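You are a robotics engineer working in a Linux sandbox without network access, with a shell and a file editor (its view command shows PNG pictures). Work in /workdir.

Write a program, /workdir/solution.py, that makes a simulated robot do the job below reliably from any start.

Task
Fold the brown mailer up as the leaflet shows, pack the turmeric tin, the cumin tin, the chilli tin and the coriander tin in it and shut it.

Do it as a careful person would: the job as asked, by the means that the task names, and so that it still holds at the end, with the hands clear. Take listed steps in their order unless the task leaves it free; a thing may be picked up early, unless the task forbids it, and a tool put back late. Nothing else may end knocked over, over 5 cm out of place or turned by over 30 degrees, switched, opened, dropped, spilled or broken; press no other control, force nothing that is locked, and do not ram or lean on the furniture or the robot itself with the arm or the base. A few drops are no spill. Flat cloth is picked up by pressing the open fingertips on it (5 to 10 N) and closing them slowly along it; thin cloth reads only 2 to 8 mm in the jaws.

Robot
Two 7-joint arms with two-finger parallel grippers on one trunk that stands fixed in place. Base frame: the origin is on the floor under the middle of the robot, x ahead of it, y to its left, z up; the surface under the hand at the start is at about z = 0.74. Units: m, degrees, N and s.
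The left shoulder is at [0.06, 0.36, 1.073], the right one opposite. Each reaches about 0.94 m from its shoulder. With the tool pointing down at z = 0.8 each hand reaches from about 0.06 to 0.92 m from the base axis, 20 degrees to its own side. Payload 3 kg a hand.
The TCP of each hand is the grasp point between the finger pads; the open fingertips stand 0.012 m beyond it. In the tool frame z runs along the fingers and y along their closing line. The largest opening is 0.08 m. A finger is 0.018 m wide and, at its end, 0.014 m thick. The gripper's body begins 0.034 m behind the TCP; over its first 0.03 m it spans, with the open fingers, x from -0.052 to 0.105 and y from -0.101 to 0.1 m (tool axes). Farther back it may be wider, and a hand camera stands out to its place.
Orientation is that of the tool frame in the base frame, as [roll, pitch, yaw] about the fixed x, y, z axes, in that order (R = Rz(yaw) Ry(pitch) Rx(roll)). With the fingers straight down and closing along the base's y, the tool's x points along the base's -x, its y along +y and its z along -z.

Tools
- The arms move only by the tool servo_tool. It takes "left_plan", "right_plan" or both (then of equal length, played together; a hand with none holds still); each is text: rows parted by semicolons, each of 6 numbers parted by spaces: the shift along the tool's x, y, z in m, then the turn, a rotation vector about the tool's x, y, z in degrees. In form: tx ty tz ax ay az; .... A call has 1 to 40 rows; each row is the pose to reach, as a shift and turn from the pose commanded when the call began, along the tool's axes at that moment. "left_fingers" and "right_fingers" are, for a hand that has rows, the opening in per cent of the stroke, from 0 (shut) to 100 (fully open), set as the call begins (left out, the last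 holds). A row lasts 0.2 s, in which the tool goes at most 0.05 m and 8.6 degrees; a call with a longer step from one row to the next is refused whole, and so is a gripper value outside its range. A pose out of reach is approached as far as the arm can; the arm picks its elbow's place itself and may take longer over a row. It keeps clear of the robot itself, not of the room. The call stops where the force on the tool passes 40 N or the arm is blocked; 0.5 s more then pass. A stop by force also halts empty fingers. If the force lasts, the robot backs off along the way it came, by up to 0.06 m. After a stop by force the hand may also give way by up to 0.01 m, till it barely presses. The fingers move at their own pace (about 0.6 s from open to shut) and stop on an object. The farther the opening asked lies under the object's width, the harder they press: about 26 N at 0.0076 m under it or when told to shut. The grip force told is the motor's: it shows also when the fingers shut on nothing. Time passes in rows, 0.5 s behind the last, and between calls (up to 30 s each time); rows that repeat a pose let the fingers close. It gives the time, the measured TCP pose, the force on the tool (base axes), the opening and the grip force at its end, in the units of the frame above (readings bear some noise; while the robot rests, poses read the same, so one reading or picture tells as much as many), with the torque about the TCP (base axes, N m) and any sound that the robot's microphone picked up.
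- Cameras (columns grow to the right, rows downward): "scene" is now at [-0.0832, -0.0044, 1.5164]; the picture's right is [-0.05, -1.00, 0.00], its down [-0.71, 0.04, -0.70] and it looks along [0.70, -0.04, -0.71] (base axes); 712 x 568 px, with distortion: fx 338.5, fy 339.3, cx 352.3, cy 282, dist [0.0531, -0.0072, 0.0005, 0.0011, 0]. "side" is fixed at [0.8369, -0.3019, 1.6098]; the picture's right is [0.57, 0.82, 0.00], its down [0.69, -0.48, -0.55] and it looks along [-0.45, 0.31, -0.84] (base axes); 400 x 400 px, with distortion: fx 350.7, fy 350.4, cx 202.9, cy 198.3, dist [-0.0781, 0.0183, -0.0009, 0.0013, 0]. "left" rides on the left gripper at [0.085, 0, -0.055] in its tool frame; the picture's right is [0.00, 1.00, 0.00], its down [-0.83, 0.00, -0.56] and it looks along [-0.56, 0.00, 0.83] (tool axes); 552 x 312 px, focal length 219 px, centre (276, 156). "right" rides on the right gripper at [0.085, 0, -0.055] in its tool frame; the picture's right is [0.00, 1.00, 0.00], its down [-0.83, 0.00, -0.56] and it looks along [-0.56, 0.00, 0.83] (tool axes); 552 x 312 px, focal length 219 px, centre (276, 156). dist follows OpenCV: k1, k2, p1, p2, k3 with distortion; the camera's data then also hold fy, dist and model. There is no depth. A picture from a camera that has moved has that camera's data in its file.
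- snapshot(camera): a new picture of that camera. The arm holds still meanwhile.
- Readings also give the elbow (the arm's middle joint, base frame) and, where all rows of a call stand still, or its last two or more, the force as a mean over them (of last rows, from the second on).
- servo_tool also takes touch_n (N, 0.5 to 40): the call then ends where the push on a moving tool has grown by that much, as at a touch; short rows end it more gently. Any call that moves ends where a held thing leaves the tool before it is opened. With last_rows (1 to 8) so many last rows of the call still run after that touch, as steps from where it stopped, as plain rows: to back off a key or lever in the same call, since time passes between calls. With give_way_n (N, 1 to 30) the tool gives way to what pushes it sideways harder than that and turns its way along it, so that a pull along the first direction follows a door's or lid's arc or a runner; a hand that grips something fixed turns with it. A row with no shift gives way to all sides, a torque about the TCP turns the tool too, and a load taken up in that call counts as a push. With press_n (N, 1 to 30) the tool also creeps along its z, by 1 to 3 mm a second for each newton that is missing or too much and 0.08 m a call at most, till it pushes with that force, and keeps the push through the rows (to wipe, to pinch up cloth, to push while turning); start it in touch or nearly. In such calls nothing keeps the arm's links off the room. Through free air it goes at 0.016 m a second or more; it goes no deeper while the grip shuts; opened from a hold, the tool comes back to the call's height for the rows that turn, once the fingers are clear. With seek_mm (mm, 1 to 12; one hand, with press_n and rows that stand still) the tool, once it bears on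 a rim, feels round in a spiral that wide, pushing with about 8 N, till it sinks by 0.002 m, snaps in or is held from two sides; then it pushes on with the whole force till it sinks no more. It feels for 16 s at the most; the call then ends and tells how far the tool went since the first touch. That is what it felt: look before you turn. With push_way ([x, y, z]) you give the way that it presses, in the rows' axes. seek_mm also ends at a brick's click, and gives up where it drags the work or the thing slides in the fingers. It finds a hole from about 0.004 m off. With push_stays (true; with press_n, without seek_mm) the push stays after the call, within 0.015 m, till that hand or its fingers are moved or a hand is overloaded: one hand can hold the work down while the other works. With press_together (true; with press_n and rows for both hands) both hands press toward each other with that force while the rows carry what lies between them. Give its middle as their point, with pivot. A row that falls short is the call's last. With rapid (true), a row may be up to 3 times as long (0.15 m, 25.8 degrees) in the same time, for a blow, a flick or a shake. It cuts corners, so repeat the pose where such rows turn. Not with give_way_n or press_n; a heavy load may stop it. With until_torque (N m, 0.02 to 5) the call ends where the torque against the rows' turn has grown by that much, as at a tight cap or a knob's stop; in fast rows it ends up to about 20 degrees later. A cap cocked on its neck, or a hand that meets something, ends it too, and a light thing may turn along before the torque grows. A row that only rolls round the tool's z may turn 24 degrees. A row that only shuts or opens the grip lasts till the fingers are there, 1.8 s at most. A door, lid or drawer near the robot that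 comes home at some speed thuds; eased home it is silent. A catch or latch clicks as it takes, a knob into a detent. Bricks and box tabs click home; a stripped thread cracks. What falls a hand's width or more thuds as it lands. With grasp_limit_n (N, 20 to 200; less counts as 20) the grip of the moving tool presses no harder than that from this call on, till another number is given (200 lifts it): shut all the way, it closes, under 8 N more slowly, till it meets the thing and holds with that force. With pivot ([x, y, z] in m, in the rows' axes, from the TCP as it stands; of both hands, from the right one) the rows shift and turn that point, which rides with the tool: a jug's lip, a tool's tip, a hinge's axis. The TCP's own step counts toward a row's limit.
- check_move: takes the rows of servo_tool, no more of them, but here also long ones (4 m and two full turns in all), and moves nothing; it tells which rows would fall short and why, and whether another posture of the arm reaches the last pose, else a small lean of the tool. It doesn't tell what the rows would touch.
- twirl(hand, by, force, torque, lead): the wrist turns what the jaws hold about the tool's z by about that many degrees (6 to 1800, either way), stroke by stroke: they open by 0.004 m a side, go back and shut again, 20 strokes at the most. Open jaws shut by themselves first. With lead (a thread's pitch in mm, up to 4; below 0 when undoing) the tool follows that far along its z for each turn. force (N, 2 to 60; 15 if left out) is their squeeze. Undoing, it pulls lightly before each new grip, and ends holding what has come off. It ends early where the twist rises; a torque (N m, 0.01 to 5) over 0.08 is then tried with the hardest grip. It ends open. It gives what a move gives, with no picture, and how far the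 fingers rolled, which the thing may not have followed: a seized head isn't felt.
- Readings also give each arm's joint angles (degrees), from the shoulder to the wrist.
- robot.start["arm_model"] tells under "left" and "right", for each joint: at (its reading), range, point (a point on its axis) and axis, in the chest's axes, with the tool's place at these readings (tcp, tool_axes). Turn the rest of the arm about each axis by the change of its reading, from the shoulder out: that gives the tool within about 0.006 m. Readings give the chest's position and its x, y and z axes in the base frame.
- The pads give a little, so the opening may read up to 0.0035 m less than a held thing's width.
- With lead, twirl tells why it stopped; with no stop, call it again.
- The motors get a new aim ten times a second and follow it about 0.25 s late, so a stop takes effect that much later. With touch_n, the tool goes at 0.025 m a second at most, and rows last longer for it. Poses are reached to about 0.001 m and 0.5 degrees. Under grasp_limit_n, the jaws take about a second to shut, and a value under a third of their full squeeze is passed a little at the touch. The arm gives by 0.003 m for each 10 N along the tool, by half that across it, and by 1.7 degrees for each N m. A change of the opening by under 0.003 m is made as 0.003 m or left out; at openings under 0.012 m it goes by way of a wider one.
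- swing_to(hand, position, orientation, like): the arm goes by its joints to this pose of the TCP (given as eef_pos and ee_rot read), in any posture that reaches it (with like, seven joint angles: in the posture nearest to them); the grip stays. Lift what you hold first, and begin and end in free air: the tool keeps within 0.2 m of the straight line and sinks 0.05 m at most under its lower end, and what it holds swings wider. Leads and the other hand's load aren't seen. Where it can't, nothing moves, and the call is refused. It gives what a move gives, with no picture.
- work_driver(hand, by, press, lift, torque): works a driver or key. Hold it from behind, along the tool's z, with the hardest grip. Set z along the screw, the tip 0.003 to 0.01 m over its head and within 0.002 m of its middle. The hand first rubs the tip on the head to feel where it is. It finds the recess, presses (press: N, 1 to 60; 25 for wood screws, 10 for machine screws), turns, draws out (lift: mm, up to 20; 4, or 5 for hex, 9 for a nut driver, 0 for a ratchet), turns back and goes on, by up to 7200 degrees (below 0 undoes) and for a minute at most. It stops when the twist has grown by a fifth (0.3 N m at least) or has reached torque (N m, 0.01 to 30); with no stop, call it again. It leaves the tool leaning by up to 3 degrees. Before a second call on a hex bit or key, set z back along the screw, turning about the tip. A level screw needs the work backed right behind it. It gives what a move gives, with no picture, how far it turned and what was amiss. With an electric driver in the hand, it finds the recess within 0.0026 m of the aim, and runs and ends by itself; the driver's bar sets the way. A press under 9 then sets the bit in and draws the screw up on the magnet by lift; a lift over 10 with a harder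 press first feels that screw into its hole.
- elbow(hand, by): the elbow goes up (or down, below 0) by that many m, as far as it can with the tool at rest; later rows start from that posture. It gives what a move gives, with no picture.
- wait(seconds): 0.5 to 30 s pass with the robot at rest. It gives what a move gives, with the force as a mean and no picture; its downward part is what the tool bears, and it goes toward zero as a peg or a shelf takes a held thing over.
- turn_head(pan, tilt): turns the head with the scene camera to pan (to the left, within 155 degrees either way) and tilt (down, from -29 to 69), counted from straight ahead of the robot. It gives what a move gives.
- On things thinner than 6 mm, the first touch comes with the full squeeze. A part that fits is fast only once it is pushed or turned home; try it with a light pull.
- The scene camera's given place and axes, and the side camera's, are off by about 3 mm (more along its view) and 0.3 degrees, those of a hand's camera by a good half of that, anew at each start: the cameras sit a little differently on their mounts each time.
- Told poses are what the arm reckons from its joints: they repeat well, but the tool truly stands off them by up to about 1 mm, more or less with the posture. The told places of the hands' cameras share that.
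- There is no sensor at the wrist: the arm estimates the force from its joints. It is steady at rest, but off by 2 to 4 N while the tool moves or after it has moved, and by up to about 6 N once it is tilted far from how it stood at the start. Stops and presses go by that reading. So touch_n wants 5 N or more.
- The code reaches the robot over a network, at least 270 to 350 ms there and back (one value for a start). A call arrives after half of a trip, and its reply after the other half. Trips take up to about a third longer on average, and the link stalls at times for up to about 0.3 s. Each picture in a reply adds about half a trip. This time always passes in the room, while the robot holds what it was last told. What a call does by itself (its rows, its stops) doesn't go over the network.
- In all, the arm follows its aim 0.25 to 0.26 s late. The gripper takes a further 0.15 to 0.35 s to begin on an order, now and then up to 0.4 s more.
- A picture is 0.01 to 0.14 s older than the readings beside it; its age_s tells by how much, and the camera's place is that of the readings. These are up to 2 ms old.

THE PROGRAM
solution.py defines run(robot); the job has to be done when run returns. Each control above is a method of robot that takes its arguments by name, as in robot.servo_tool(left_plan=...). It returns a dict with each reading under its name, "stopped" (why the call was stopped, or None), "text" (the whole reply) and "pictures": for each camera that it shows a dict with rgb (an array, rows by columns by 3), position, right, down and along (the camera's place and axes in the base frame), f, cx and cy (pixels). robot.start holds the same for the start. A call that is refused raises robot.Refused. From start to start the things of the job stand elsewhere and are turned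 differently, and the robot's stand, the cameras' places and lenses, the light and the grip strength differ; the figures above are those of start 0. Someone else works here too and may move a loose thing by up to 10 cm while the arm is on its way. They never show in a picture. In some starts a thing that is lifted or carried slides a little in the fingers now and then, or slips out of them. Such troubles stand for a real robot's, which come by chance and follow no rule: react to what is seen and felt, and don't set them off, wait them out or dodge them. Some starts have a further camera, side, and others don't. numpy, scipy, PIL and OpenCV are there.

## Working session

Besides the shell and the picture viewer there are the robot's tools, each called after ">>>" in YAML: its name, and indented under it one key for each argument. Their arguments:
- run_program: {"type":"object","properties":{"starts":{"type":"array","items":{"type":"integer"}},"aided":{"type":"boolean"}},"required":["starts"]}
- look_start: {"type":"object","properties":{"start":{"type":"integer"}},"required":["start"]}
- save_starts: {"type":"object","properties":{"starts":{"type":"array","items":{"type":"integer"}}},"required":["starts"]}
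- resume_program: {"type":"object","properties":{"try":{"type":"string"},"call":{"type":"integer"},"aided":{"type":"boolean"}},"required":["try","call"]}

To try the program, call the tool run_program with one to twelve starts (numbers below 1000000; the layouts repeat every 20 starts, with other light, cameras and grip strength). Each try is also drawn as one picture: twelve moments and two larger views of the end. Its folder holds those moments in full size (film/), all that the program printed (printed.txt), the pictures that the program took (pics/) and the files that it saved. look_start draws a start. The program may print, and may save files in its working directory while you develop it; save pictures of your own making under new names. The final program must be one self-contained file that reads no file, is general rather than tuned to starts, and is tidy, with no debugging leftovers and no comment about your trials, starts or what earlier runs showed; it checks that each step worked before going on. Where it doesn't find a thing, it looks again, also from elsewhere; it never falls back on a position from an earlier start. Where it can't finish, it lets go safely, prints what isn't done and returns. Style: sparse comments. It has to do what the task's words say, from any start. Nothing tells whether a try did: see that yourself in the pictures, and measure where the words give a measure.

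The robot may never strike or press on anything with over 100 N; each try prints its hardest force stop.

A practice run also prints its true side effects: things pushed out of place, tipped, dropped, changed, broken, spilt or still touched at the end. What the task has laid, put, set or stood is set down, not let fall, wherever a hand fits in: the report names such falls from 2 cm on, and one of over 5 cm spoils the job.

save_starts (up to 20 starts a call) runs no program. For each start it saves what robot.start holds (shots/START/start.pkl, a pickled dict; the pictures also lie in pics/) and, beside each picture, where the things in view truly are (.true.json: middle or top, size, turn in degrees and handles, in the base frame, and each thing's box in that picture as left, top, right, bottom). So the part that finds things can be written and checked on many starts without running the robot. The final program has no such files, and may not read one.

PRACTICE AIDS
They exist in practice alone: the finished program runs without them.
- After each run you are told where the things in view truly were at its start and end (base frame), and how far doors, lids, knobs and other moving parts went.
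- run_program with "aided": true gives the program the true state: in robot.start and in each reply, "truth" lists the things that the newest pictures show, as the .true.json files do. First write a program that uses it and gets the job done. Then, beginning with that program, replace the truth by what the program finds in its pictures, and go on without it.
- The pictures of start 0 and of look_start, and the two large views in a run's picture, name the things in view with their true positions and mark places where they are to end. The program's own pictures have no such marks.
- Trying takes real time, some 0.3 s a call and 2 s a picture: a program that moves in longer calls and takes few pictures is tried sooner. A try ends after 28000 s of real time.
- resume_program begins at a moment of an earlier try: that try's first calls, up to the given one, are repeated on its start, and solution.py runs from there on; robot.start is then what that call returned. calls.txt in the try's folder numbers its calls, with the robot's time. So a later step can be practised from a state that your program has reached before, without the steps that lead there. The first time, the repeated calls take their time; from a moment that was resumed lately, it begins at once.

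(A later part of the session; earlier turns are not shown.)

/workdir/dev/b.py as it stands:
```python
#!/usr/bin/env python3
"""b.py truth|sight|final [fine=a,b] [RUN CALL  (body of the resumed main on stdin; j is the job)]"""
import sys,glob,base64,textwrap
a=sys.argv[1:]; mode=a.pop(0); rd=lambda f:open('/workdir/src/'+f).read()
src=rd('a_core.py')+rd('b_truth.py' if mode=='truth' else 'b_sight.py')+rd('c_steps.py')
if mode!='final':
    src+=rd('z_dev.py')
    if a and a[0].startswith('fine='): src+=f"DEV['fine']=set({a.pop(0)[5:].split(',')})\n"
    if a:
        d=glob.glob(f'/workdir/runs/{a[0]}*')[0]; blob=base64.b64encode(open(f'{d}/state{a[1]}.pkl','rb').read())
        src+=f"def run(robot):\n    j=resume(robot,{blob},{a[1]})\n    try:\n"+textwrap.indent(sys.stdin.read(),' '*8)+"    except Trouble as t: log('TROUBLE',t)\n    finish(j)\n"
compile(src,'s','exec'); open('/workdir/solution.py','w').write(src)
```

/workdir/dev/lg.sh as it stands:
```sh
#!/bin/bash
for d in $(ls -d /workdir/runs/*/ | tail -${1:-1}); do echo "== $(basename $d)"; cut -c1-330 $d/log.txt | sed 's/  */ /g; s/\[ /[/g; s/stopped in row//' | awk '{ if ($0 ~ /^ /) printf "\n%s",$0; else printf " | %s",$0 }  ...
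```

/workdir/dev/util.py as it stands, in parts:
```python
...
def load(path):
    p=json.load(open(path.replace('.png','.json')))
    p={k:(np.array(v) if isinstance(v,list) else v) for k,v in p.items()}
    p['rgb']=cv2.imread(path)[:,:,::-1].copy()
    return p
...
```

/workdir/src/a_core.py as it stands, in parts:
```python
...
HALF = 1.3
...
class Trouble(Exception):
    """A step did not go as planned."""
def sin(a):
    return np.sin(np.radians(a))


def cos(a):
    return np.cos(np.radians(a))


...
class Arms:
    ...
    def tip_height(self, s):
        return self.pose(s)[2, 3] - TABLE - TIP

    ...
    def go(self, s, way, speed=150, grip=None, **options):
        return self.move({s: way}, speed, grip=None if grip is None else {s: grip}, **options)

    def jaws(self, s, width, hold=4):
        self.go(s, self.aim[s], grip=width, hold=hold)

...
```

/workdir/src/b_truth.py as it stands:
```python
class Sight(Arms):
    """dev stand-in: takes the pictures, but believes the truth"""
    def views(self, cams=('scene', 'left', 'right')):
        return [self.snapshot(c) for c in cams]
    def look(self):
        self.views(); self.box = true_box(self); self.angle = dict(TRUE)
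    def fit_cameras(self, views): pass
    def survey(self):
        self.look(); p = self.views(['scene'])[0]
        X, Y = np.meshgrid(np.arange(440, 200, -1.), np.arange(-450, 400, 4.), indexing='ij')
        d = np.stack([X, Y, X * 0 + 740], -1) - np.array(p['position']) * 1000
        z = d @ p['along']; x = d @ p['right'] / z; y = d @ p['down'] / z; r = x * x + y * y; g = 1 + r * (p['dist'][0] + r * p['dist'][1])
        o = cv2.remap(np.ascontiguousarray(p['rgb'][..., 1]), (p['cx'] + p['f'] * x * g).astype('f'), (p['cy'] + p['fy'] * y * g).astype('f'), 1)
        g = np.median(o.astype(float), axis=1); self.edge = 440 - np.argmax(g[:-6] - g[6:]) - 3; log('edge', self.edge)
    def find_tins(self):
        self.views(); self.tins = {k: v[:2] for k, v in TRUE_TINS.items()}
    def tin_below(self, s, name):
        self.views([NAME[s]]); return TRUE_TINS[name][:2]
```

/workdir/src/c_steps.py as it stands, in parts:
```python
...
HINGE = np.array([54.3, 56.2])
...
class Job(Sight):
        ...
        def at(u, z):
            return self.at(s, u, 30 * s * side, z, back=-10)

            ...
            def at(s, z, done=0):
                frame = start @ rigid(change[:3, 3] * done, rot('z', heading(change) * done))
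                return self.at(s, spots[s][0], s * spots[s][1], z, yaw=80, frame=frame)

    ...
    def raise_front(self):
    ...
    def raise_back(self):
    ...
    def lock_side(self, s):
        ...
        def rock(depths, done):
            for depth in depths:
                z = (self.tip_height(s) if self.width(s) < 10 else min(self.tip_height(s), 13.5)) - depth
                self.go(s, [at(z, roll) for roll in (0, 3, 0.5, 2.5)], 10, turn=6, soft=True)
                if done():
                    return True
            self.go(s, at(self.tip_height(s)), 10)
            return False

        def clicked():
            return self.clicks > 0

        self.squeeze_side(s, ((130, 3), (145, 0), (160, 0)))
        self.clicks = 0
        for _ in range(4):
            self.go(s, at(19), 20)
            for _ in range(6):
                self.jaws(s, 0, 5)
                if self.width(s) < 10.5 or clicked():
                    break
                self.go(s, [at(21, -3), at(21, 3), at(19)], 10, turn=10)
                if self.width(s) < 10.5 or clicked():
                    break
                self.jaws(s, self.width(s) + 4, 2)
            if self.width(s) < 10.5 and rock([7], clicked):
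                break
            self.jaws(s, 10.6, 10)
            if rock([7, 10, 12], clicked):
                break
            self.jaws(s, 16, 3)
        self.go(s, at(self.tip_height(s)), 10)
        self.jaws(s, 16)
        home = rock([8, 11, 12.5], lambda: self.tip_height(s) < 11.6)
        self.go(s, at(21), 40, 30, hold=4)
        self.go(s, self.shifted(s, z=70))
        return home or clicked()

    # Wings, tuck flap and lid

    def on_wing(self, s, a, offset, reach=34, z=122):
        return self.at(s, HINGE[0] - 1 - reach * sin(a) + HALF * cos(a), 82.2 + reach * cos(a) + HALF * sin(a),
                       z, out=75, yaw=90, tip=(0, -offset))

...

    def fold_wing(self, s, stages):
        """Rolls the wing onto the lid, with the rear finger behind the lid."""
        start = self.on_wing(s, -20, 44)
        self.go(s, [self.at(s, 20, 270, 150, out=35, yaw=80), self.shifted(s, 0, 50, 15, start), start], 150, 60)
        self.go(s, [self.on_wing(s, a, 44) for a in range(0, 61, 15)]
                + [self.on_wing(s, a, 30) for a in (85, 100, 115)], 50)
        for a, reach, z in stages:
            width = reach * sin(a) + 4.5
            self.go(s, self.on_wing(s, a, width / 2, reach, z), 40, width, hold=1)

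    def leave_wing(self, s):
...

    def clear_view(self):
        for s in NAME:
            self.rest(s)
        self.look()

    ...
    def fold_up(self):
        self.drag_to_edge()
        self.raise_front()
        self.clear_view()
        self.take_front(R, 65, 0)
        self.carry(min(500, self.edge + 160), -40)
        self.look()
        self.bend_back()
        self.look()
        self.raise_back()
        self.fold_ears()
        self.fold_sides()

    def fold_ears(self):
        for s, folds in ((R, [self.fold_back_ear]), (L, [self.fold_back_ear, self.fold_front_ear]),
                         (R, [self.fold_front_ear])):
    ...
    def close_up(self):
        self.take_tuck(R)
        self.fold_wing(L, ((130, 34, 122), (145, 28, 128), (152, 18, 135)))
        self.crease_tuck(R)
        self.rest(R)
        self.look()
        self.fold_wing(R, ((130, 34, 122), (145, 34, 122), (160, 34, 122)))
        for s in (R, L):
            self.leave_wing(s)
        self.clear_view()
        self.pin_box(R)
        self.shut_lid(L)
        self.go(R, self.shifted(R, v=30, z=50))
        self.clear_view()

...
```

```bash
cd /workdir; python3 - <<'P'
s=open('src/c_steps.py').read()
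def rep(a,b):
    global s
    assert a in s, a
    s=s.replace(a,b)
rep('''    def on_wing(self, s, a, offset, reach=34, z=122):
        return self.at(s, HINGE[0] - 1 - reach * sin(a) + HALF * cos(a), 82.2 + reach * cos(a) + HALF * sin(a),
                       z, out=75, yaw=90, tip=(0, -offset))''','''    def on_wing(self, s, a, offset):
        u, v = HINGE[0] - 1 - 34 * sin(a) + HALF * cos(a), 82.2 + 34 * cos(a) + HALF * sin(a)
        return self.at(s, u, v, 122, out=75, yaw=90, tip=(0, -offset))''')
rep("def fold_wing(self, s, stages):","def fold_wing(self, s):")
rep('''        for a, reach, z in stages:
            width = reach * sin(a) + 4.5
            self.go(s, self.on_wing(s, a, width / 2, reach, z), 40, width, hold=1)
''','''        for a in (130, 145, 160):
            width = 34 * sin(a) + 4.5
            self.go(s, self.on_wing(s, a, width / 2), 40, width, hold=1)
''')
rep('''        self.fold_wing(L, ((130, 34, 122), (145, 28, 128), (152, 18, 135)))
''','''        self.fold_wing(L)
        self.go(L, self.at(L, HINGE[0] - 2.3, 52, 122, out=75, yaw=90), 20, 0, hold=5)
''')
rep("self.fold_wing(R, ((130, 34, 122), (145, 34, 122), (160, 34, 122)))","self.fold_wing(R)")
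old=s[s.index("        self.clicks = 0\n        for _ in range(4):"):s.index("        self.go(s, at(self.tip_height(s)), 10)\n        self.jaws(s, 16)")]
new='''        self.clicks = 0
        for _ in range(6):
            self.go(s, at(19), 20)
            for _ in range(6):
                self.jaws(s, 0, 5)
                if self.width(s) < 10.5 or clicked():
                    break
                self.go(s, [at(21, -3), at(21, 3), at(19)], 10, turn=10)
                if self.width(s) < 10.5 or clicked():
                    break
                self.jaws(s, self.width(s) + 4, 2)
            if self.width(s) < 10.5:
                rock([7, 9, 10], lambda: clicked() or self.tip_height(s) < 15)
                self.go(s, at(self.tip_height(s) + 0.5), 10)
            if clicked():
                break
            self.jaws(s, 13.8, 3)
            self.jaws(s, 10.3, 8)
            rock([7, 10, 12, 12, 13, 13], lambda: clicked() or self.width(s) > 11.6)
            if clicked():
                break
            self.go(s, at(self.tip_height(s)), 10)
            self.jaws(s, 16, 3)
'''
s=s.replace(old,new)
rep('''        self.raise_front()
        self.clear_view()
''','''        self.raise_front()
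        self.clear_view()
        self.expect(front=70)
''')
rep('''        self.raise_back()
        self.fold_ears()
''','''        self.raise_back()
        self.clear_view()
        self.expect(back=60)
        self.fold_ears()
        self.expect(lfe=55, rfe=55, lbe=55, rbe=55)
''')
rep('''    def clear_view(self):''','''    def expect(self, **least):
        for name, angle in least.items():
            if self.angle[name] < angle:
                raise Trouble(f'{name} is not folded')

    def clear_view(self):''')
open('src/c_steps.py','w').write(s)
P
dev/b.py truth fine=lock_side
```

```text
(no output)
```

>>> run_program:
  starts: [6,12]
  aided: true

```text
start 6: the program ran to its end; ended at 85 s after 60 calls; force stops 0; side effects: none; picture: runs/067_start6/film.png
truly, at the start (base frame, m): brown mailer middle [0.38, -0.076, 0.741], turned -113.0 degrees; turmeric tin middle [0.514, 0.264, 0.753], turned -75.0 degrees; brown mailer inside top [0.384, -0.078, 0.743], turned -113.0 degrees; cumin tin middle [0.578, 0.197, 0.753], turned -108.0 degrees; chilli tin middle [0.354, -0.324, 0.753], turned -56.0 degrees; coriander tin middle [0.632, -0.281, 0.753], turned -102.0 degrees; brown mailer right lid wing middle [0.491, -0.233, 0.741], turned to 0.0 degrees (shut 90.0, open 0.0); brown mailer right back ear middle [0.411, -0.212, 0.741], turned to 0.0 degrees (shut 90.0, open 0.0); brown mailer lid middle [0.53, -0.138, 0.741], turned to -0.0 degrees (shut 90.0, open 0.0); brown mailer right wall top middle [0.322, -0.217, 0.741], turned to 0.0 degrees (shut 90.0, open 0.0); brown mailer right outer wall middle [0.334, -0.188, 0.741], turned to -0.0 degrees (shut 90.0, open 0.0); brown mailer right inner wall middle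 [0.311, -0.245, 0.741], turned to 0.0 degrees (shut 90.0, open 0.0); brown mailer back wall middle [0.456, -0.108, 0.741], turned to -0.0 degrees (shut 90.0, open 0.0); brown mailer tuck flap middle [0.6, -0.168, 0.741], turned to -0.0 degrees (shut 90.0, open 0.0); brown mailer left inner wall middle [0.45, 0.092, 0.741], turned to 0.0 degrees (shut 90.0, open 0.0); brown mailer left wall top middle [0.439, 0.064, 0.741], turned to 0.0 degrees (shut 90.0, open 0.0)
truly, at the end (base frame, m): brown mailer middle [0.38, -0.076, 0.741], turned -113.0 degrees; turmeric tin middle [0.615, 0.37, 0.753], turned -57.0 degrees; brown mailer inside top [0.384, -0.078, 0.743], turned -113.0 degrees; cumin tin middle [0.615, 0.29, 0.753], turned -93.0 degrees; chilli tin middle [0.615, -0.361, 0.753], turned -72.0 degrees; coriander tin middle [0.632, -0.281, 0.753], turned -102.0 degrees; brown mailer right lid wing middle [0.491, -0.233, 0.741], turned to 0.0 degrees (shut 90.0, open 0.0); brown mailer tuck flap middle [0.6, -0.168, 0.741], turned to -0.0 degrees (shut 90.0, open 0.0); brown mailer lid middle [0.53, -0.138, 0.741], turned to -0.0 degrees (shut 90.0, open 0.0); brown mailer right back ear middle [0.411, -0.212, 0.741], turned to 0.0 degrees (shut 90.0, open 0.0); brown mailer left inner wall middle [0.45, 0.092, 0.741], turned to 0.0 degrees (shut 90.0, open 0.0); brown mailer left wall top middle [0.439, 0.064, 0.741], turned to 0.0 degrees (shut 90.0, open 0.0); leaflet middle [0.882, -0.275, 0.885], turned 90.0 degrees; brown mailer back wall middle [0.456, -0.108, 0.741], turned to -0.0 degrees (shut 90.0, open 0.0); brown mailer left outer wall middle [0.427, 0.035, 0.741], turned to -0.0 degrees (shut 90.0, open 0.0); brown mailer left front ear middle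 [0.35, 0.059, 0.741], turned to -0.0 degrees (shut 90.0, open 0.0)
truly, parts that move: brown mailer right lid wing turns from 90 (shut) to 0 (open) degrees: 0 at the start, 0 to 0 on the way, 0 at the end; brown mailer right back ear turns from 90 (shut) to 0 (open) degrees: 0 at the start, 0 to 0 on the way, 0 at the end; brown mailer lid turns from 90 (shut) to 0 (open) degrees: -0 at the start, -0 to -0 on the way, -0 at the end; brown mailer right wall top turns from 90 (shut) to 0 (open) degrees: 0 at the start, 0 to 0 on the way, 0 at the end; brown mailer right outer wall turns from 90 (shut) to 0 (open) degrees: -0 at the start, -0 to -0 on the way, -0 at the end; brown mailer right inner wall turns from 90 (shut) to 0 (open) degrees: 0 at the start, 0 to 0 on the way, 0 at the end; brown mailer back wall turns from 90 (shut) to 0 (open) degrees: -0 at the start, -0 to -0 on the way, -0 at the end; brown mailer tuck flap turns from 90 (shut) to 0 (open) degrees: -0 at the start, -0 to -0 on the way, -0 at the end
Not done: a pose was out of reach

start 12: the program ran to its end; ended at 910 s after 455 calls; force stops 0; side effects: none; picture: runs/067_start12/film.png
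truly, at the start (base frame, m): brown mailer middle [0.498, -0.035, 0.741], turned -61.0 degrees; turmeric tin middle [0.598, 0.22, 0.753], turned -164.0 degrees; brown mailer inside top [0.501, -0.033, 0.743], turned -61.0 degrees; cumin tin middle [0.841, 0.101, 0.753], turned 56.0 degrees; chilli tin middle [0.662, -0.299, 0.753], turned 16.0 degrees; coriander tin middle [0.601, -0.416, 0.753], turned -143.0 degrees; brown mailer right inner wall middle [0.587, -0.193, 0.741], turned to 0.0 degrees (shut 90.0, open 0.0); brown mailer right wall top middle [0.572, -0.167, 0.741], turned to 0.0 degrees (shut 90.0, open 0.0); brown mailer left lid wing middle [0.589, 0.134, 0.741], turned to 0.0 degrees (shut 90.0, open 0.0); brown mailer right front ear middle [0.484, -0.173, 0.741], turned to -0.0 degrees (shut 90.0, open 0.0); brown mailer right outer wall middle [0.557, -0.14, 0.741], turned to -0.0 degrees (shut 90.0, open 0.0); brown mailer left back ear middle [0.511, 0.104, 0.741], turned to 0.0 degrees (shut 90.0, open 0.0); leaflet middle [0.821, -0.172, 0.887], turned -91.0 degrees; brown mailer right back ear middle [0.623, -0.094, 0.741], turned to 0.0 degrees (shut 90.0, open 0.0); brown mailer lid middle [0.638, 0.045, 0.741], turned to -0.0 degrees (shut 90.0, open 0.0); brown mailer tuck flap middle [0.704, 0.082, 0.741], turned to -0.0 degrees (shut 90.0, open 0.0)
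truly, at the end (base frame, m): brown mailer middle [0.496, 0.012, 0.741], turned -86.0 degrees; turmeric tin middle [0.707, 0.367, 0.753], turned -147.0 degrees; brown mailer inside top [0.5, 0.012, 0.743], turned -86.0 degrees; cumin tin middle [0.47, 0.033, 0.756], turned 110.0 degrees; chilli tin middle [0.512, -0.021, 0.756], turned -38.0 degrees; coriander tin middle [0.468, -0.021, 0.756], turned -172.0 degrees; brown mailer right lid wing middle [0.514, -0.089, 0.83], turned to -6.4 degrees (shut 90.0, open 0.0); brown mailer left wall top middle [0.489, 0.102, 0.796], turned to 90.7 degrees (shut 90.0, open 0.0); brown mailer left lid wing middle [0.488, 0.089, 0.812], turned to 103.3 degrees (shut 90.0, open 0.0); brown mailer left back ear middle [0.519, 0.104, 0.767], turned to 89.5 degrees (shut 90.0, open 0.0); brown mailer left outer wall middle [0.489, 0.105, 0.769], turned to 89.5 degrees (shut 90.0, open 0.0); brown mailer left inner wall middle [0.489, 0.098, 0.769], turned to 88.6 degrees (shut 90.0, open 0.0); brown mailer right wall top middle [0.502, -0.078, 0.796], turned to 90.6 degrees (shut 90.0, open 0.0); brown mailer left front ear middle [0.459, 0.1, 0.767], turned to 89.5 degrees (shut 90.0, open 0.0); brown mailer right outer wall middle [0.503, -0.081, 0.769], turned to 89.5 degrees (shut 90.0, open 0.0); brown mailer right back ear middle [0.532, -0.076, 0.767], turned to 89.5 degrees (shut 90.0, open 0.0)
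truly, parts that move: brown mailer right inner wall turns from 90 (shut) to 0 (open) degrees: 0 at the start, 0 to 109.1 on the way, 88.7 at the end; brown mailer right wall top turns from 90 (shut) to 0 (open) degrees: 0 at the start, 0 to 93.9 on the way, 90.6 at the end; brown mailer left lid wing turns from 90 (shut) to 0 (open) degrees: 0 at the start, 0 to 172 on the way, 103.3 at the end; brown mailer right front ear turns from 90 (shut) to 0 (open) degrees: -0 at the start, -16.8 to 159.4 on the way, 89.5 at the end; brown mailer right outer wall turns from 90 (shut) to 0 (open) degrees: -0 at the start, -0 to 90.5 on the way, 89.5 at the end; brown mailer left back ear turns from 90 (shut) to 0 (open) degrees: 0 at the start, -3.9 to 128 on the way, 89.5 at the end; brown mailer right back ear turns from 90 (shut) to 0 (open) degrees: 0 at the start, -1.3 to 126.3 on the way, 89.5 at the end; brown mailer lid turns from 90 (shut) to 0 (open) degrees: -0 at the start, -2.8 to 86.4 on the way, 52.7 at the end
```

```bash
cd /workdir; dev/lg.sh 2 | sed 's/ F\[[-0-9 ]* \([-0-9]*\)\]/ F\1/g; s/lock_side+/+/' | grep -v "^ \[.*+1[79] \|+3[5-9] \|+4[0-9] " | cut -c1-1500
```

```text
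== 067_start12
 | edge 341 | 8 park_tins t106  | 87 drag_to_edge t146  | 103 raise_front t216 F21 off[3. -0.9 0.7] front=85 lfe=-5 rfe=-5 | 126 take_front r t234 front=90 | 134 bend_back t274 F25 off[1.6 -0.6 -0.7] back=33 | 146 carry 427.33125 t278 back=22 | 150 let_go t291 front=85 | 146 raise_back t346 back=80 lid=4 | 171 take_front l t365 front=90 | 175 carry 500 t367 back=77 | 179 fold_back_ear r t393 rbe=74 | 191 let_go t403 off[-2.1 -0.7 -0.3] front=85 | 199 take_front r t416 front=90 | 207 fold_back_ear l t443 lbe=75 | 214 fold_front_ear l t454 lfe=86 | 222 let_go t465 off[-3. 0.2 0. ] front=85 back=75 | 230 take_front l t479 front=90 | 238 fold_front_ear r t492 rfe=86 | 245 roll_side r t523 rfe=89 rbe=94 row=88 rwt=56 riw=59 | 257 prop_lid l t534 off[0.2 0.5 1.5] front=85 tuck=4 rbe=89 rwt=62 riw=56
 [265] +20 r F6 w22.1 tab 68.9 3.2 tip 21.6 
 [266] +22 r F6 w9.4 tab 87.0 2.5 tip 21.4 lid=7 rwt=71 riw=109 
 [267] rock+3 r F13 w9.6 tab 87.1 1.6 tip 20.4 rwt=79 riw=102 
 [268] rock+3 r F18 w9.9 tab 87.0 1.5 tip 20.0 click, click
 [269] +31 r F0 w9.6 tab 87.0 1.5 tip 20.3 
 [272] rock+3 r F15 w15.6 tab 87.0 0.1 tip 11.4 rwt=92 riw=89 
 [309] +20 l F5 w23.1 tab 67.4 3.3 tip 19.6 
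 [310] +22 l F5 w16.4 tab 75.5 3.0 tip 19.6 low=90 lwt=76 liw=92 
 [311] +25 l F2 w9.4 tab 87.0 1.9 tip 19.7 liw=103 
 [312] rock+3 l F20 w9.6 tab 87.0 1.5 tip 19.2 lwt=80 liw=101 click, click
 [313] +31 l F1 w9.4 tab 86.9 1.6 tip 19.2 
 [316] rock+3 l F16 w16.4 tab 87.0 0.1 tip 11.1 lwt=92 liw=89 
 [333] pack+8 l F1 w28.6  5 (left hand): the held thing left the tool; the commanded pose is now the measured one  | 327 pack turmeric t684  | 349 pack cumin t717  | 368 pack chilli t755  | 390 pack coriander t788  | 406 take_tuck r t797 tuck=-0 | 409 fold_wing l t809 off[2.5 0.2 0. ] llw=158 | 415 crease_tuck r t820 off[3.6 -0.1 2. ] lid=0 tuck=54 llw=172 | 422 fold_wing r t836 off[-23.3 20.1 -14.3] rlw=49 | 427 leave_wing r t842 off[-1.9 -3.2 -0.5] rlw=43 | 429 leave_wing l t847 off[1.3 -4.7 -2. ] llw=104 rlw=22 | 436 pin_box r t861 off[2.8 9.1 3.6]  | 439 shut_lid l t900 off[-9.1 16.5 3.4] front=91 back=91 lid=53 tuck=50 rlw=-6 | END [496. 12. 4.3] front=91 back=91 lid=53 tuck=50 lfe=90 lbe=90 low=90 lwt=91 liw=89 llw=103 rfe=90 rbe=90 row=90 rwt=91 riw=89 rlw=-6 {'tur': [237, 338, 13], 'cum': [-24, 23, 16], 'chi': [13, -34, 16], 'cor': [-30, -31, 16]}
== 067_start6
 | edge 240
 [57] park_tins+16 r F2 w44.4 SHORT  | 9 park_tins t83  | TROUBLE a pose was out of reach | END [380. -76. -22.7] front=0 back=-0 lid=-0 tuck=-0 lfe=-0 lbe=0 low=-0 lwt=0 liw=0 llw=0 rfe=-0 rbe=0 row=-0 rwt=0 riw=0 rlw=0 {'tur': [44, 502, 13], 'cum': [75, 428, 13], 'chi': [327, -172, 13], 'cor': [312, -92, 13]}
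Not done: a pose was out of reach
```

```bash
cd /workdir; cat runs/067_start6/rec.jsonl | tail -1 | python3 -c "
import sys,json
d=json.loads(sys.stdin.read()); print({k:v for k,v in d['reply'].items() if k.startswith('right')})"; tail -22 runs/058*/solution.py | cut -c1-200; cut -c1-200 runs/058*/log.txt | head -24; python3 - <<'P'
import json,glob
for i in range(20):
    T={}
    for f in glob.glob(f'/workdir/shots/{i}/pics/*.true.json')+glob.glob(f'/workdir/shots/{i}/*.true.json'):
        d=json.load(open(f)); d=d if isinstance(d,list) else d.get('things',d)
        for t in d: T[t['name']]=t
    print(i,[(k[:9],[round(x*1000) for x in t['centre'][:2]],t.get('yaw')) if k!='leaflet' else ('LEAF',[round(x*1000) for x in t['centre']],t.get('yaw'),t.get('size')) for k,t in T.items() if 'mailer' not in k and ' tin' not in k])
P
```

```text
{'right_eef_pos': [0.611, -0.3604, 0.7996], 'right_ee_rot': [-179.8, 10.6, 179.8], 'right_force': [-3.1, -0.2, 1.9], 'right_wrist_torque': [-0.08, -0.34, -0.03], 'right_width': 0.0444, 'right_finger_force': 0.0, 'right_joint angles': [-7.8, 44.2, 12.5, 94.0, 163.3, -32.9, -166.0], 'right_elbow': [0.3378, -0.3801, 1.2429], "right joints allow a turn about the tool's z of": [280.0, -50.0], 'right_mean force': [-0.81, -2.58, -0.29], 'right hand out of reach, approached as far as the arm can': 'row 3 (row 3: joint 5, 6 at its end (1 is at the shoulder); short by 0.008 m and 1.0 degrees)'}
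        b.go(-s,[tuck_at(b,-s,lam,a,32) for a in np.linspace(lo,hi,4)],v=30,tag=f'k{hi}'); b.snap(s); b.ang()
    As=np.linspace(lam,70,5)[1:]
    b.move({s:[lid_at(b,s,a,98-a*.4) for a in As],-s:[tuck_at(b,-s,a,106,32-(a-lam)*1.3) for a in As]},v=25,tag='in'); b.snap(s); b.ang()
    b.go(-s,[T([-25,0,10])@b.cmd[-s],b.at(-s,-110,220,140,back=-15,out=20,yaw=30)],v=120); b.snap(-s); b.ang()
    b.go(s,[lid_at(b,s,a,r) for a,r in((75,70),(80,72),(85,74),(89,76))],v=25,tag='l89'); b.snap(-s); b.ang()
    b.go(s,b.shift(s,dz=-7),v=6,tag='home'); b.ang(); b.wait(30); b.ang()
    b.go(s,b.shift(s,dz=12),v=15); b.ang('up'); b.go(s,b.shift(s,dz=70)); b.snap(s,'scene'); b.ang('up')
    b.wait(30); b.snap(-s,'side'); b.ang('later')
def reset(b,s,z=150):
    B=world(b,s,520,280,z,yaw=45)
    b.o=b.r.swing_to(hand=NAME[s],position=(B[:3,3]/1000).tolist(),orientation=Rot.from_matrix(B[:3,:3]).as_euler('xyz',degrees=True).tolist(),like=LIKE[R]); b.n+=1; b.cmd[s]=B
    b.rep('reset',[s])
def main(b):
    b.frame(502,-1,3)
    LIKE[L]=LIKE[R]
    b.snap('scene','side'); b.ang('start')
    roll_wing(b,R,160); b.snap(R,'scene')
    free_wing(b,R); rest(b,R)
    b.frame(499,0,0)
    free_wing(b,L); rest(b,L); b.snap('scene',L); b.ang('end')
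    locate(b,'scene','side',L,R)
    shut(b,L)
      start at [ 0 -1  1] yaw 0 tilt 0 bw=90 fw=89 liw=87 llw=172 low=90 lwt=92 rwt=91 tf=58
[3] w0 t=849 r F[ 0 -4  1] w60.1  
[4] w60 t=851 r F[ 2 -6  0] w59.8  
       at [-2  3  2] yaw -2 tilt 0 rbe=90 rlw=52
[5] w115 t=853 r F[ 1 -6  0] w60.1  
       at [-2  2  2] yaw -1 tilt 0 riw=88 rlw=116 row=90
[6] w130 t=854 r F[ 0 -4 -1] w31.2  
       at [ 1 -1  2] yaw 1 tilt 0 rlw=131
[7] w145 t=856 r F[ 0 -4  0] w24.2  
       at [ 1 -1  2] yaw 1 tilt 0 rlw=144
[8] w160 t=857 r F[-1 -4  0] w16.4  
       at [ 0 -1  1] yaw 0 tilt 0 rlw=159
[12] free t=864 r F[ 2 -1  1] w50.2  
       at [ 1 -1  2] yaw 1 tilt 0 rlw=88
[14] rest t=867 r F[ 1 -2  2] w50.2  
[16] free t=873 l F[-1  1  0] w50.2  
       at [6 2 1] yaw 3 tilt 0 llw=104 rfe=90
[18] rest t=877 l F[-1  1  0] w50.2  
      end at [6 2 1] yaw 3 tilt 0 bw=90? fw=90? liw=87 llw=104 low=90 lwt=92 rbe=90? rfe=90 riw=88 rlw=88 row=90 rwt=91 tf=58
frame 505.0 1.7 3.1
       at [0 0 1] yaw 0 tilt 0 lfe=90
[26] l20 t=887 l F[0 2 1] w0.0  
       at [-19   0   1] yaw 5 tilt 0 lid=4
[28] l35 t=889 l F[-1  2  1] w0.0  
0 [('LEAF', [931, -225, 885], 90.0, [0.42, 0.136, 0.29])]
1 [('LEAF', [931, 215, 885], 90.0, [0.42, 0.136, 0.29])]
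2 []
3 []
4 []
5 []
6 []
7 []
8 [('LEAF', [735, -14, 887], -89.0, [0.42, 0.121, 0.295])]
9 [('LEAF', [881, 265, 885], 90.0, [0.42, 0.136, 0.29])]
10 [('LEAF', [780, -44, 887], -89.0, [0.42, 0.121, 0.295])]
11 []
12 [('LEAF', [821, -172, 887], -91.0, [0.42, 0.121, 0.295])]
13 [('LEAF', [779, -19, 887], -91.0, [0.42, 0.121, 0.295])]
14 []
15 [('LEAF', [785, -57, 887], -90.0, [0.42, 0.121, 0.295])]
16 []
17 []
18 [('LEAF', [778, 41, 887], -88.0, [0.42, 0.121, 0.295])]
19 [('LEAF', [780, -53, 887], -91.0, [0.42, 0.121, 0.295])]
```

```bash
cd /workdir; cat dev/card.py | head -60; cat dev/util.py; python3 - <<'P'
import json,glob
r='/workdir/runs/067_start12'
fs=sorted(glob.glob(r+'/pics/*.png')); R=[json.loads(l) for l in open(r+'/rec.jsonl')]
print(len(fs),len(R),fs[:6]); print([ (i,d['n']) for i,d in enumerate(R) if d['cam']=='scene'])
print(open(fs[10].replace('.png','.json')).read())
P
```

```text
# card model: panel sample points in the box frame, clearance to the hand's parts
import numpy as np,cv2
from kin import *
def fill(poly,step=3):
    poly=np.array(poly,float); lo,hi=poly.min(0),poly.max(0)
    P=[(x,y) for x in np.arange(lo[0],hi[0],step*2) for y in np.arange(lo[1],hi[1],step*2) if cv2.pointPolygonTest(poly.astype(np.float32),(float(x),float(y)),False)>=0]
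    for a,c in zip(poly,np.roll(poly,1,0)): P+=list(np.linspace(a,c,int(np.linalg.norm(a-c)/2)+2))
    P=np.array(P); return np.c_[P,P[:,0]*0+1.3,P[:,0]*0+1]
def rect(a,b,c,d): return [(a,c),(b,c),(b,d),(a,d)]
PAN={'base':(None,None,None,rect(-54,54,-93,93)),
 'fw':('base',(-54,0),(0,1),rect(-108.5,-54,-89,89)),'bw':('base',(54,0),(0,-1),rect(54,109,-89,89)),
 'lid':('bw',(109,0),(0,-1),rect(109,214,-82,82)),'tf':('lid',(214,0),(0,-1),rect(214,262.5,-77,77))}
for s,n in((1,'l'),(-1,'r')):
    m=lambda P:[(u,s*v) for u,v in P]
    ear=[(56.5,89),(56.5,138),(93,138),(107,124),(107,89)]
    PAN[n+'fe']=('fw',(0,s*89),(s,0),m([(-u,v) for u,v in ear])); PAN[n+'be']=('bw',(0,s*89),(s,0),m(ear))
    PAN[n+'ow']=('base',(0,s*93),(s,0),m(rect(-54,54,93,148))); PAN[n+'wt']=(n+'ow',(0,s*148),(s,0),m(rect(-52,52,148,154)))
    PAN[n+'iw']=(n+'wt',(0,s*154),(s,0),m(rect(-50,50,154,208)))
    PAN[n+'lw']=('lid',(0,s*82),(s,0),m([(112,82),(112,88),(125,101),(152,125),(165,128),(192,127),(205,86),(205,82)]))
PTS={k:fill(v[3]) for k,v in PAN.items()}
def frames(A,F=np.eye(4)):
    M={'base':F}
    for k,(par,p,ax,_) in PAN.items():
        if par: M[k]=M[par]@screw(np.array([*ax,0.]),np.array([*p,1.3]),A.get(k,0))
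    return M
def box(P,lo,hi):
    d=np.maximum(np.array(lo)-P,P-np.array(hi)); return np.linalg.norm(np.maximum(d,0),axis=1)+np.minimum(d.max(1),0)
def seg(P,a,c,r):
    a,c=np.array(a,float),np.array(c,float); t=np.clip((P-a)@(c-a)/max((c-a)@(c-a),1e-9),0,1); return np.linalg.norm(P-a-t[:,None]*(c-a),axis=1)-r
def parts(P,w):
    D={}
    for n,g in(('f+',1),('f-',-1)):
        Q=P*[1,g,1]; Q[:,1]-=w/2; sl=np.clip((-4-Q[:,2])*.5,0,12)
        d=np.c_[abs(Q[:,0])-9,np.maximum(-Q[:,1],Q[:,1]-14-sl),np.maximum(Q[:,2]-12.4,-34-Q[:,2])]
        D[n]=np.linalg.norm(np.maximum(d,0),axis=1)+np.minimum(d.max(1),0)
    D['body']=box(P,(-20,-101,-100),(20,101,-34)); D['box']=box(P,(-52,-15,-78),(-20,15,-42))
    D['cam']=np.minimum(seg(P,(93,0,-65),(93,0,-65),19),seg(P,(30,0,-92),(80,0,-72),7)); D['l7']=seg(P,(0,0,-145),(0,0,-210),46)
    return D
CORN=np.array([[x,y,z,1] for x in(-20,20) for y in(-101,101) for z in(-100,-34)]+[[-52,y,z,1] for y in(-15,15) for z in(-78,-42)])
def near(b,B,A,w=0,skip=(),F=None):
    """least gaps of the hand at B to the panels at angles A: {(part,panel):gap}"""
    M=frames(A,b.F if F is None else F); out={}
    for k in PAN:
        P=(PTS[k]@(inv(B)@M[k]).T)[:,:3]
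        for n,d in parts(P,w).items():
            if not(n[0]=='f' and k in skip): out[n,k]=d.min()-1.3
    out['body','table']=(CORN@B.T)[:,2].min()-740; out['cam','table']=(B@[93,0,-65,1])[2]-19-740
    out['f','table']=min((B@[x,y,12.4,1])[2] for x in(-9,9) for y in(-w/2-14,w/2+14))-740
    return out
def worst(o,n=3): return ' '.join(f'{a}/{c}:{d:.0f}' for (a,c),d in sorted(o.items(),key=lambda x:x[1])[:n])
import json,cv2,numpy as np
def load(path):
    p=json.load(open(path.replace('.png','.json')))
    p={k:(np.array(v) if isinstance(v,list) else v) for k,v in p.items()}
    p['rgb']=cv2.imread(path)[:,:,::-1].copy()
    return p
def project(p,P):
    d=np.asarray(P)-p['position']
    z=d@p['along']; x=d@p['right']/z; y=d@p['down']/z
    if 'dist' in p:
        k1,k2,p1,p2,k3=p['dist']; r=x*x+y*y; g=1+r*(k1+r*(k2+r*k3))
        x,y=x*g+2*p1*x*y+p2*(r+2*x*x),y*g+p1*(r+2*y*y)+2*p2*x*y
    return np.stack([p['cx']+p['f']*x,p['cy']+p.get('fy',p['f'])*y],-1)
import glob
def truth(s):
    th={}
    for f in sorted(glob.glob(f'/workdir/shots/{s}/pics/*.true.json')):
        d=json.load(open(f))
        for t in (d if isinstance(d,list) else d['things']):
            if t['name']=='leaflet':
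                if abs(t['yaw']+90)<40: th['L']=t
            else: th[t['name']]=t
    return th
def ortho(p,xr,yr,z=0.74,s=1000):
    X,Y=np.meshgrid(np.arange(xr[1],xr[0],-1/s),np.arange(yr[1],yr[0],-1/s),indexing='ij')
    q=project(p,np.stack([X,Y,X*0+z],-1)).astype(np.float32)
    return cv2.remap(np.ascontiguousarray(p['rgb'][:,:,::-1]),q[...,0],q[...,1],cv2.INTER_LINEAR)
130 126 ['/workdir/runs/067_start12/pics/000_left.png', '/workdir/runs/067_start12/pics/000_right.png', '/workdir/runs/067_start12/pics/000_scene.png', '/workdir/runs/067_start12/pics/000_side.png', '/workdir/runs/067_start12/pics/006_scene.png', '/workdir/runs/067_start12/pics/007_left.png']
[(0, 5), (3, 8), (4, 9), (8, 25), (12, 41), (16, 57), (20, 73), (23, 77), (26, 81), (29, 85), (32, 93), (35, 101), (38, 124), (41, 132), (44, 144), (47, 164), (50, 169), (53, 177), (56, 189), (59, 197), (62, 205), (65, 220), (68, 228), (71, 236), (74, 243), (77, 279), (80, 287), (83, 322), (86, 325), (90, 344), (93, 347), (97, 363), (100, 366), (104, 385), (107, 388), (111, 404), (114, 420), (117, 434), (120, 450), (123, 453)]
{"position": [0.461, -0.3406, 0.9578], "right": [-0.7069, 0.7073, 0.0012], "down": [0.5861, 0.5849, 0.5606], "along": [0.3958, 0.397, -0.8281], "f": 218.8, "cx": 276.0, "cy": 156.0, "age_s": 0.051}
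```

```bash
cd /workdir; cat > dev/data.py <<'E'
import json,glob,numpy as np,cv2,os
from util import load
def records(run):
    r=glob.glob(f'/workdir/runs/{run}*')[0]; R=[json.loads(l) for l in open(r+'/rec.jsonl')]
    fs=sorted(glob.glob(r+'/pics/*.png')); fs=fs[len(fs)-len(R):]
    for d,f in zip(R,fs):
        assert d['cam'] in f; d['file']=f
    return R
def looks(run):
    R=records(run)
    return [R[i:i+3] for i in range(len(R)-2) if [d['cam'] for d in R[i:i+3]]==['scene','left','right'] and R[i+2]['n']==R[i]['n']+2]
def grid(ims,W=1760,out='/workdir/pics/a.png'):
    rows=[[]]
    for im in ims:
        if im.ndim==2: im=cv2.cvtColor(np.clip(im,0,255).astype('u1'),cv2.COLOR_GRAY2BGR)
        if sum(i.shape[1] for i in rows[-1])+im.shape[1]>W: rows.append([])
        rows[-1].append(im)
    rows=[np.hstack([np.pad(i,((0,max(j.shape[0] for j in x)-i.shape[0]),(0,0),(0,0))) for i in x]) for x in rows]; W=max(x.shape[1] for x in rows)
    cv2.imwrite(out,np.vstack([np.pad(x,((0,0),(0,W-x.shape[1]),(0,0))) for x in rows]))
E
cd dev; python3 - <<'P'
from data import *
Ls={l[0]['n']:l for l in looks('067_start12')}
ims=[]
for n in (124,144,228,322):
    for d in Ls[n]:
        im=cv2.imread(d['file'])
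        if d['cam']=='scene': im=cv2.resize(im[200:408,200:520],None,fx=1.5,fy=1.5,interpolation=cv2.INTER_CUBIC)
        ims.append(im)
grid(ims,1600)
P
```

```text
(no output)
```

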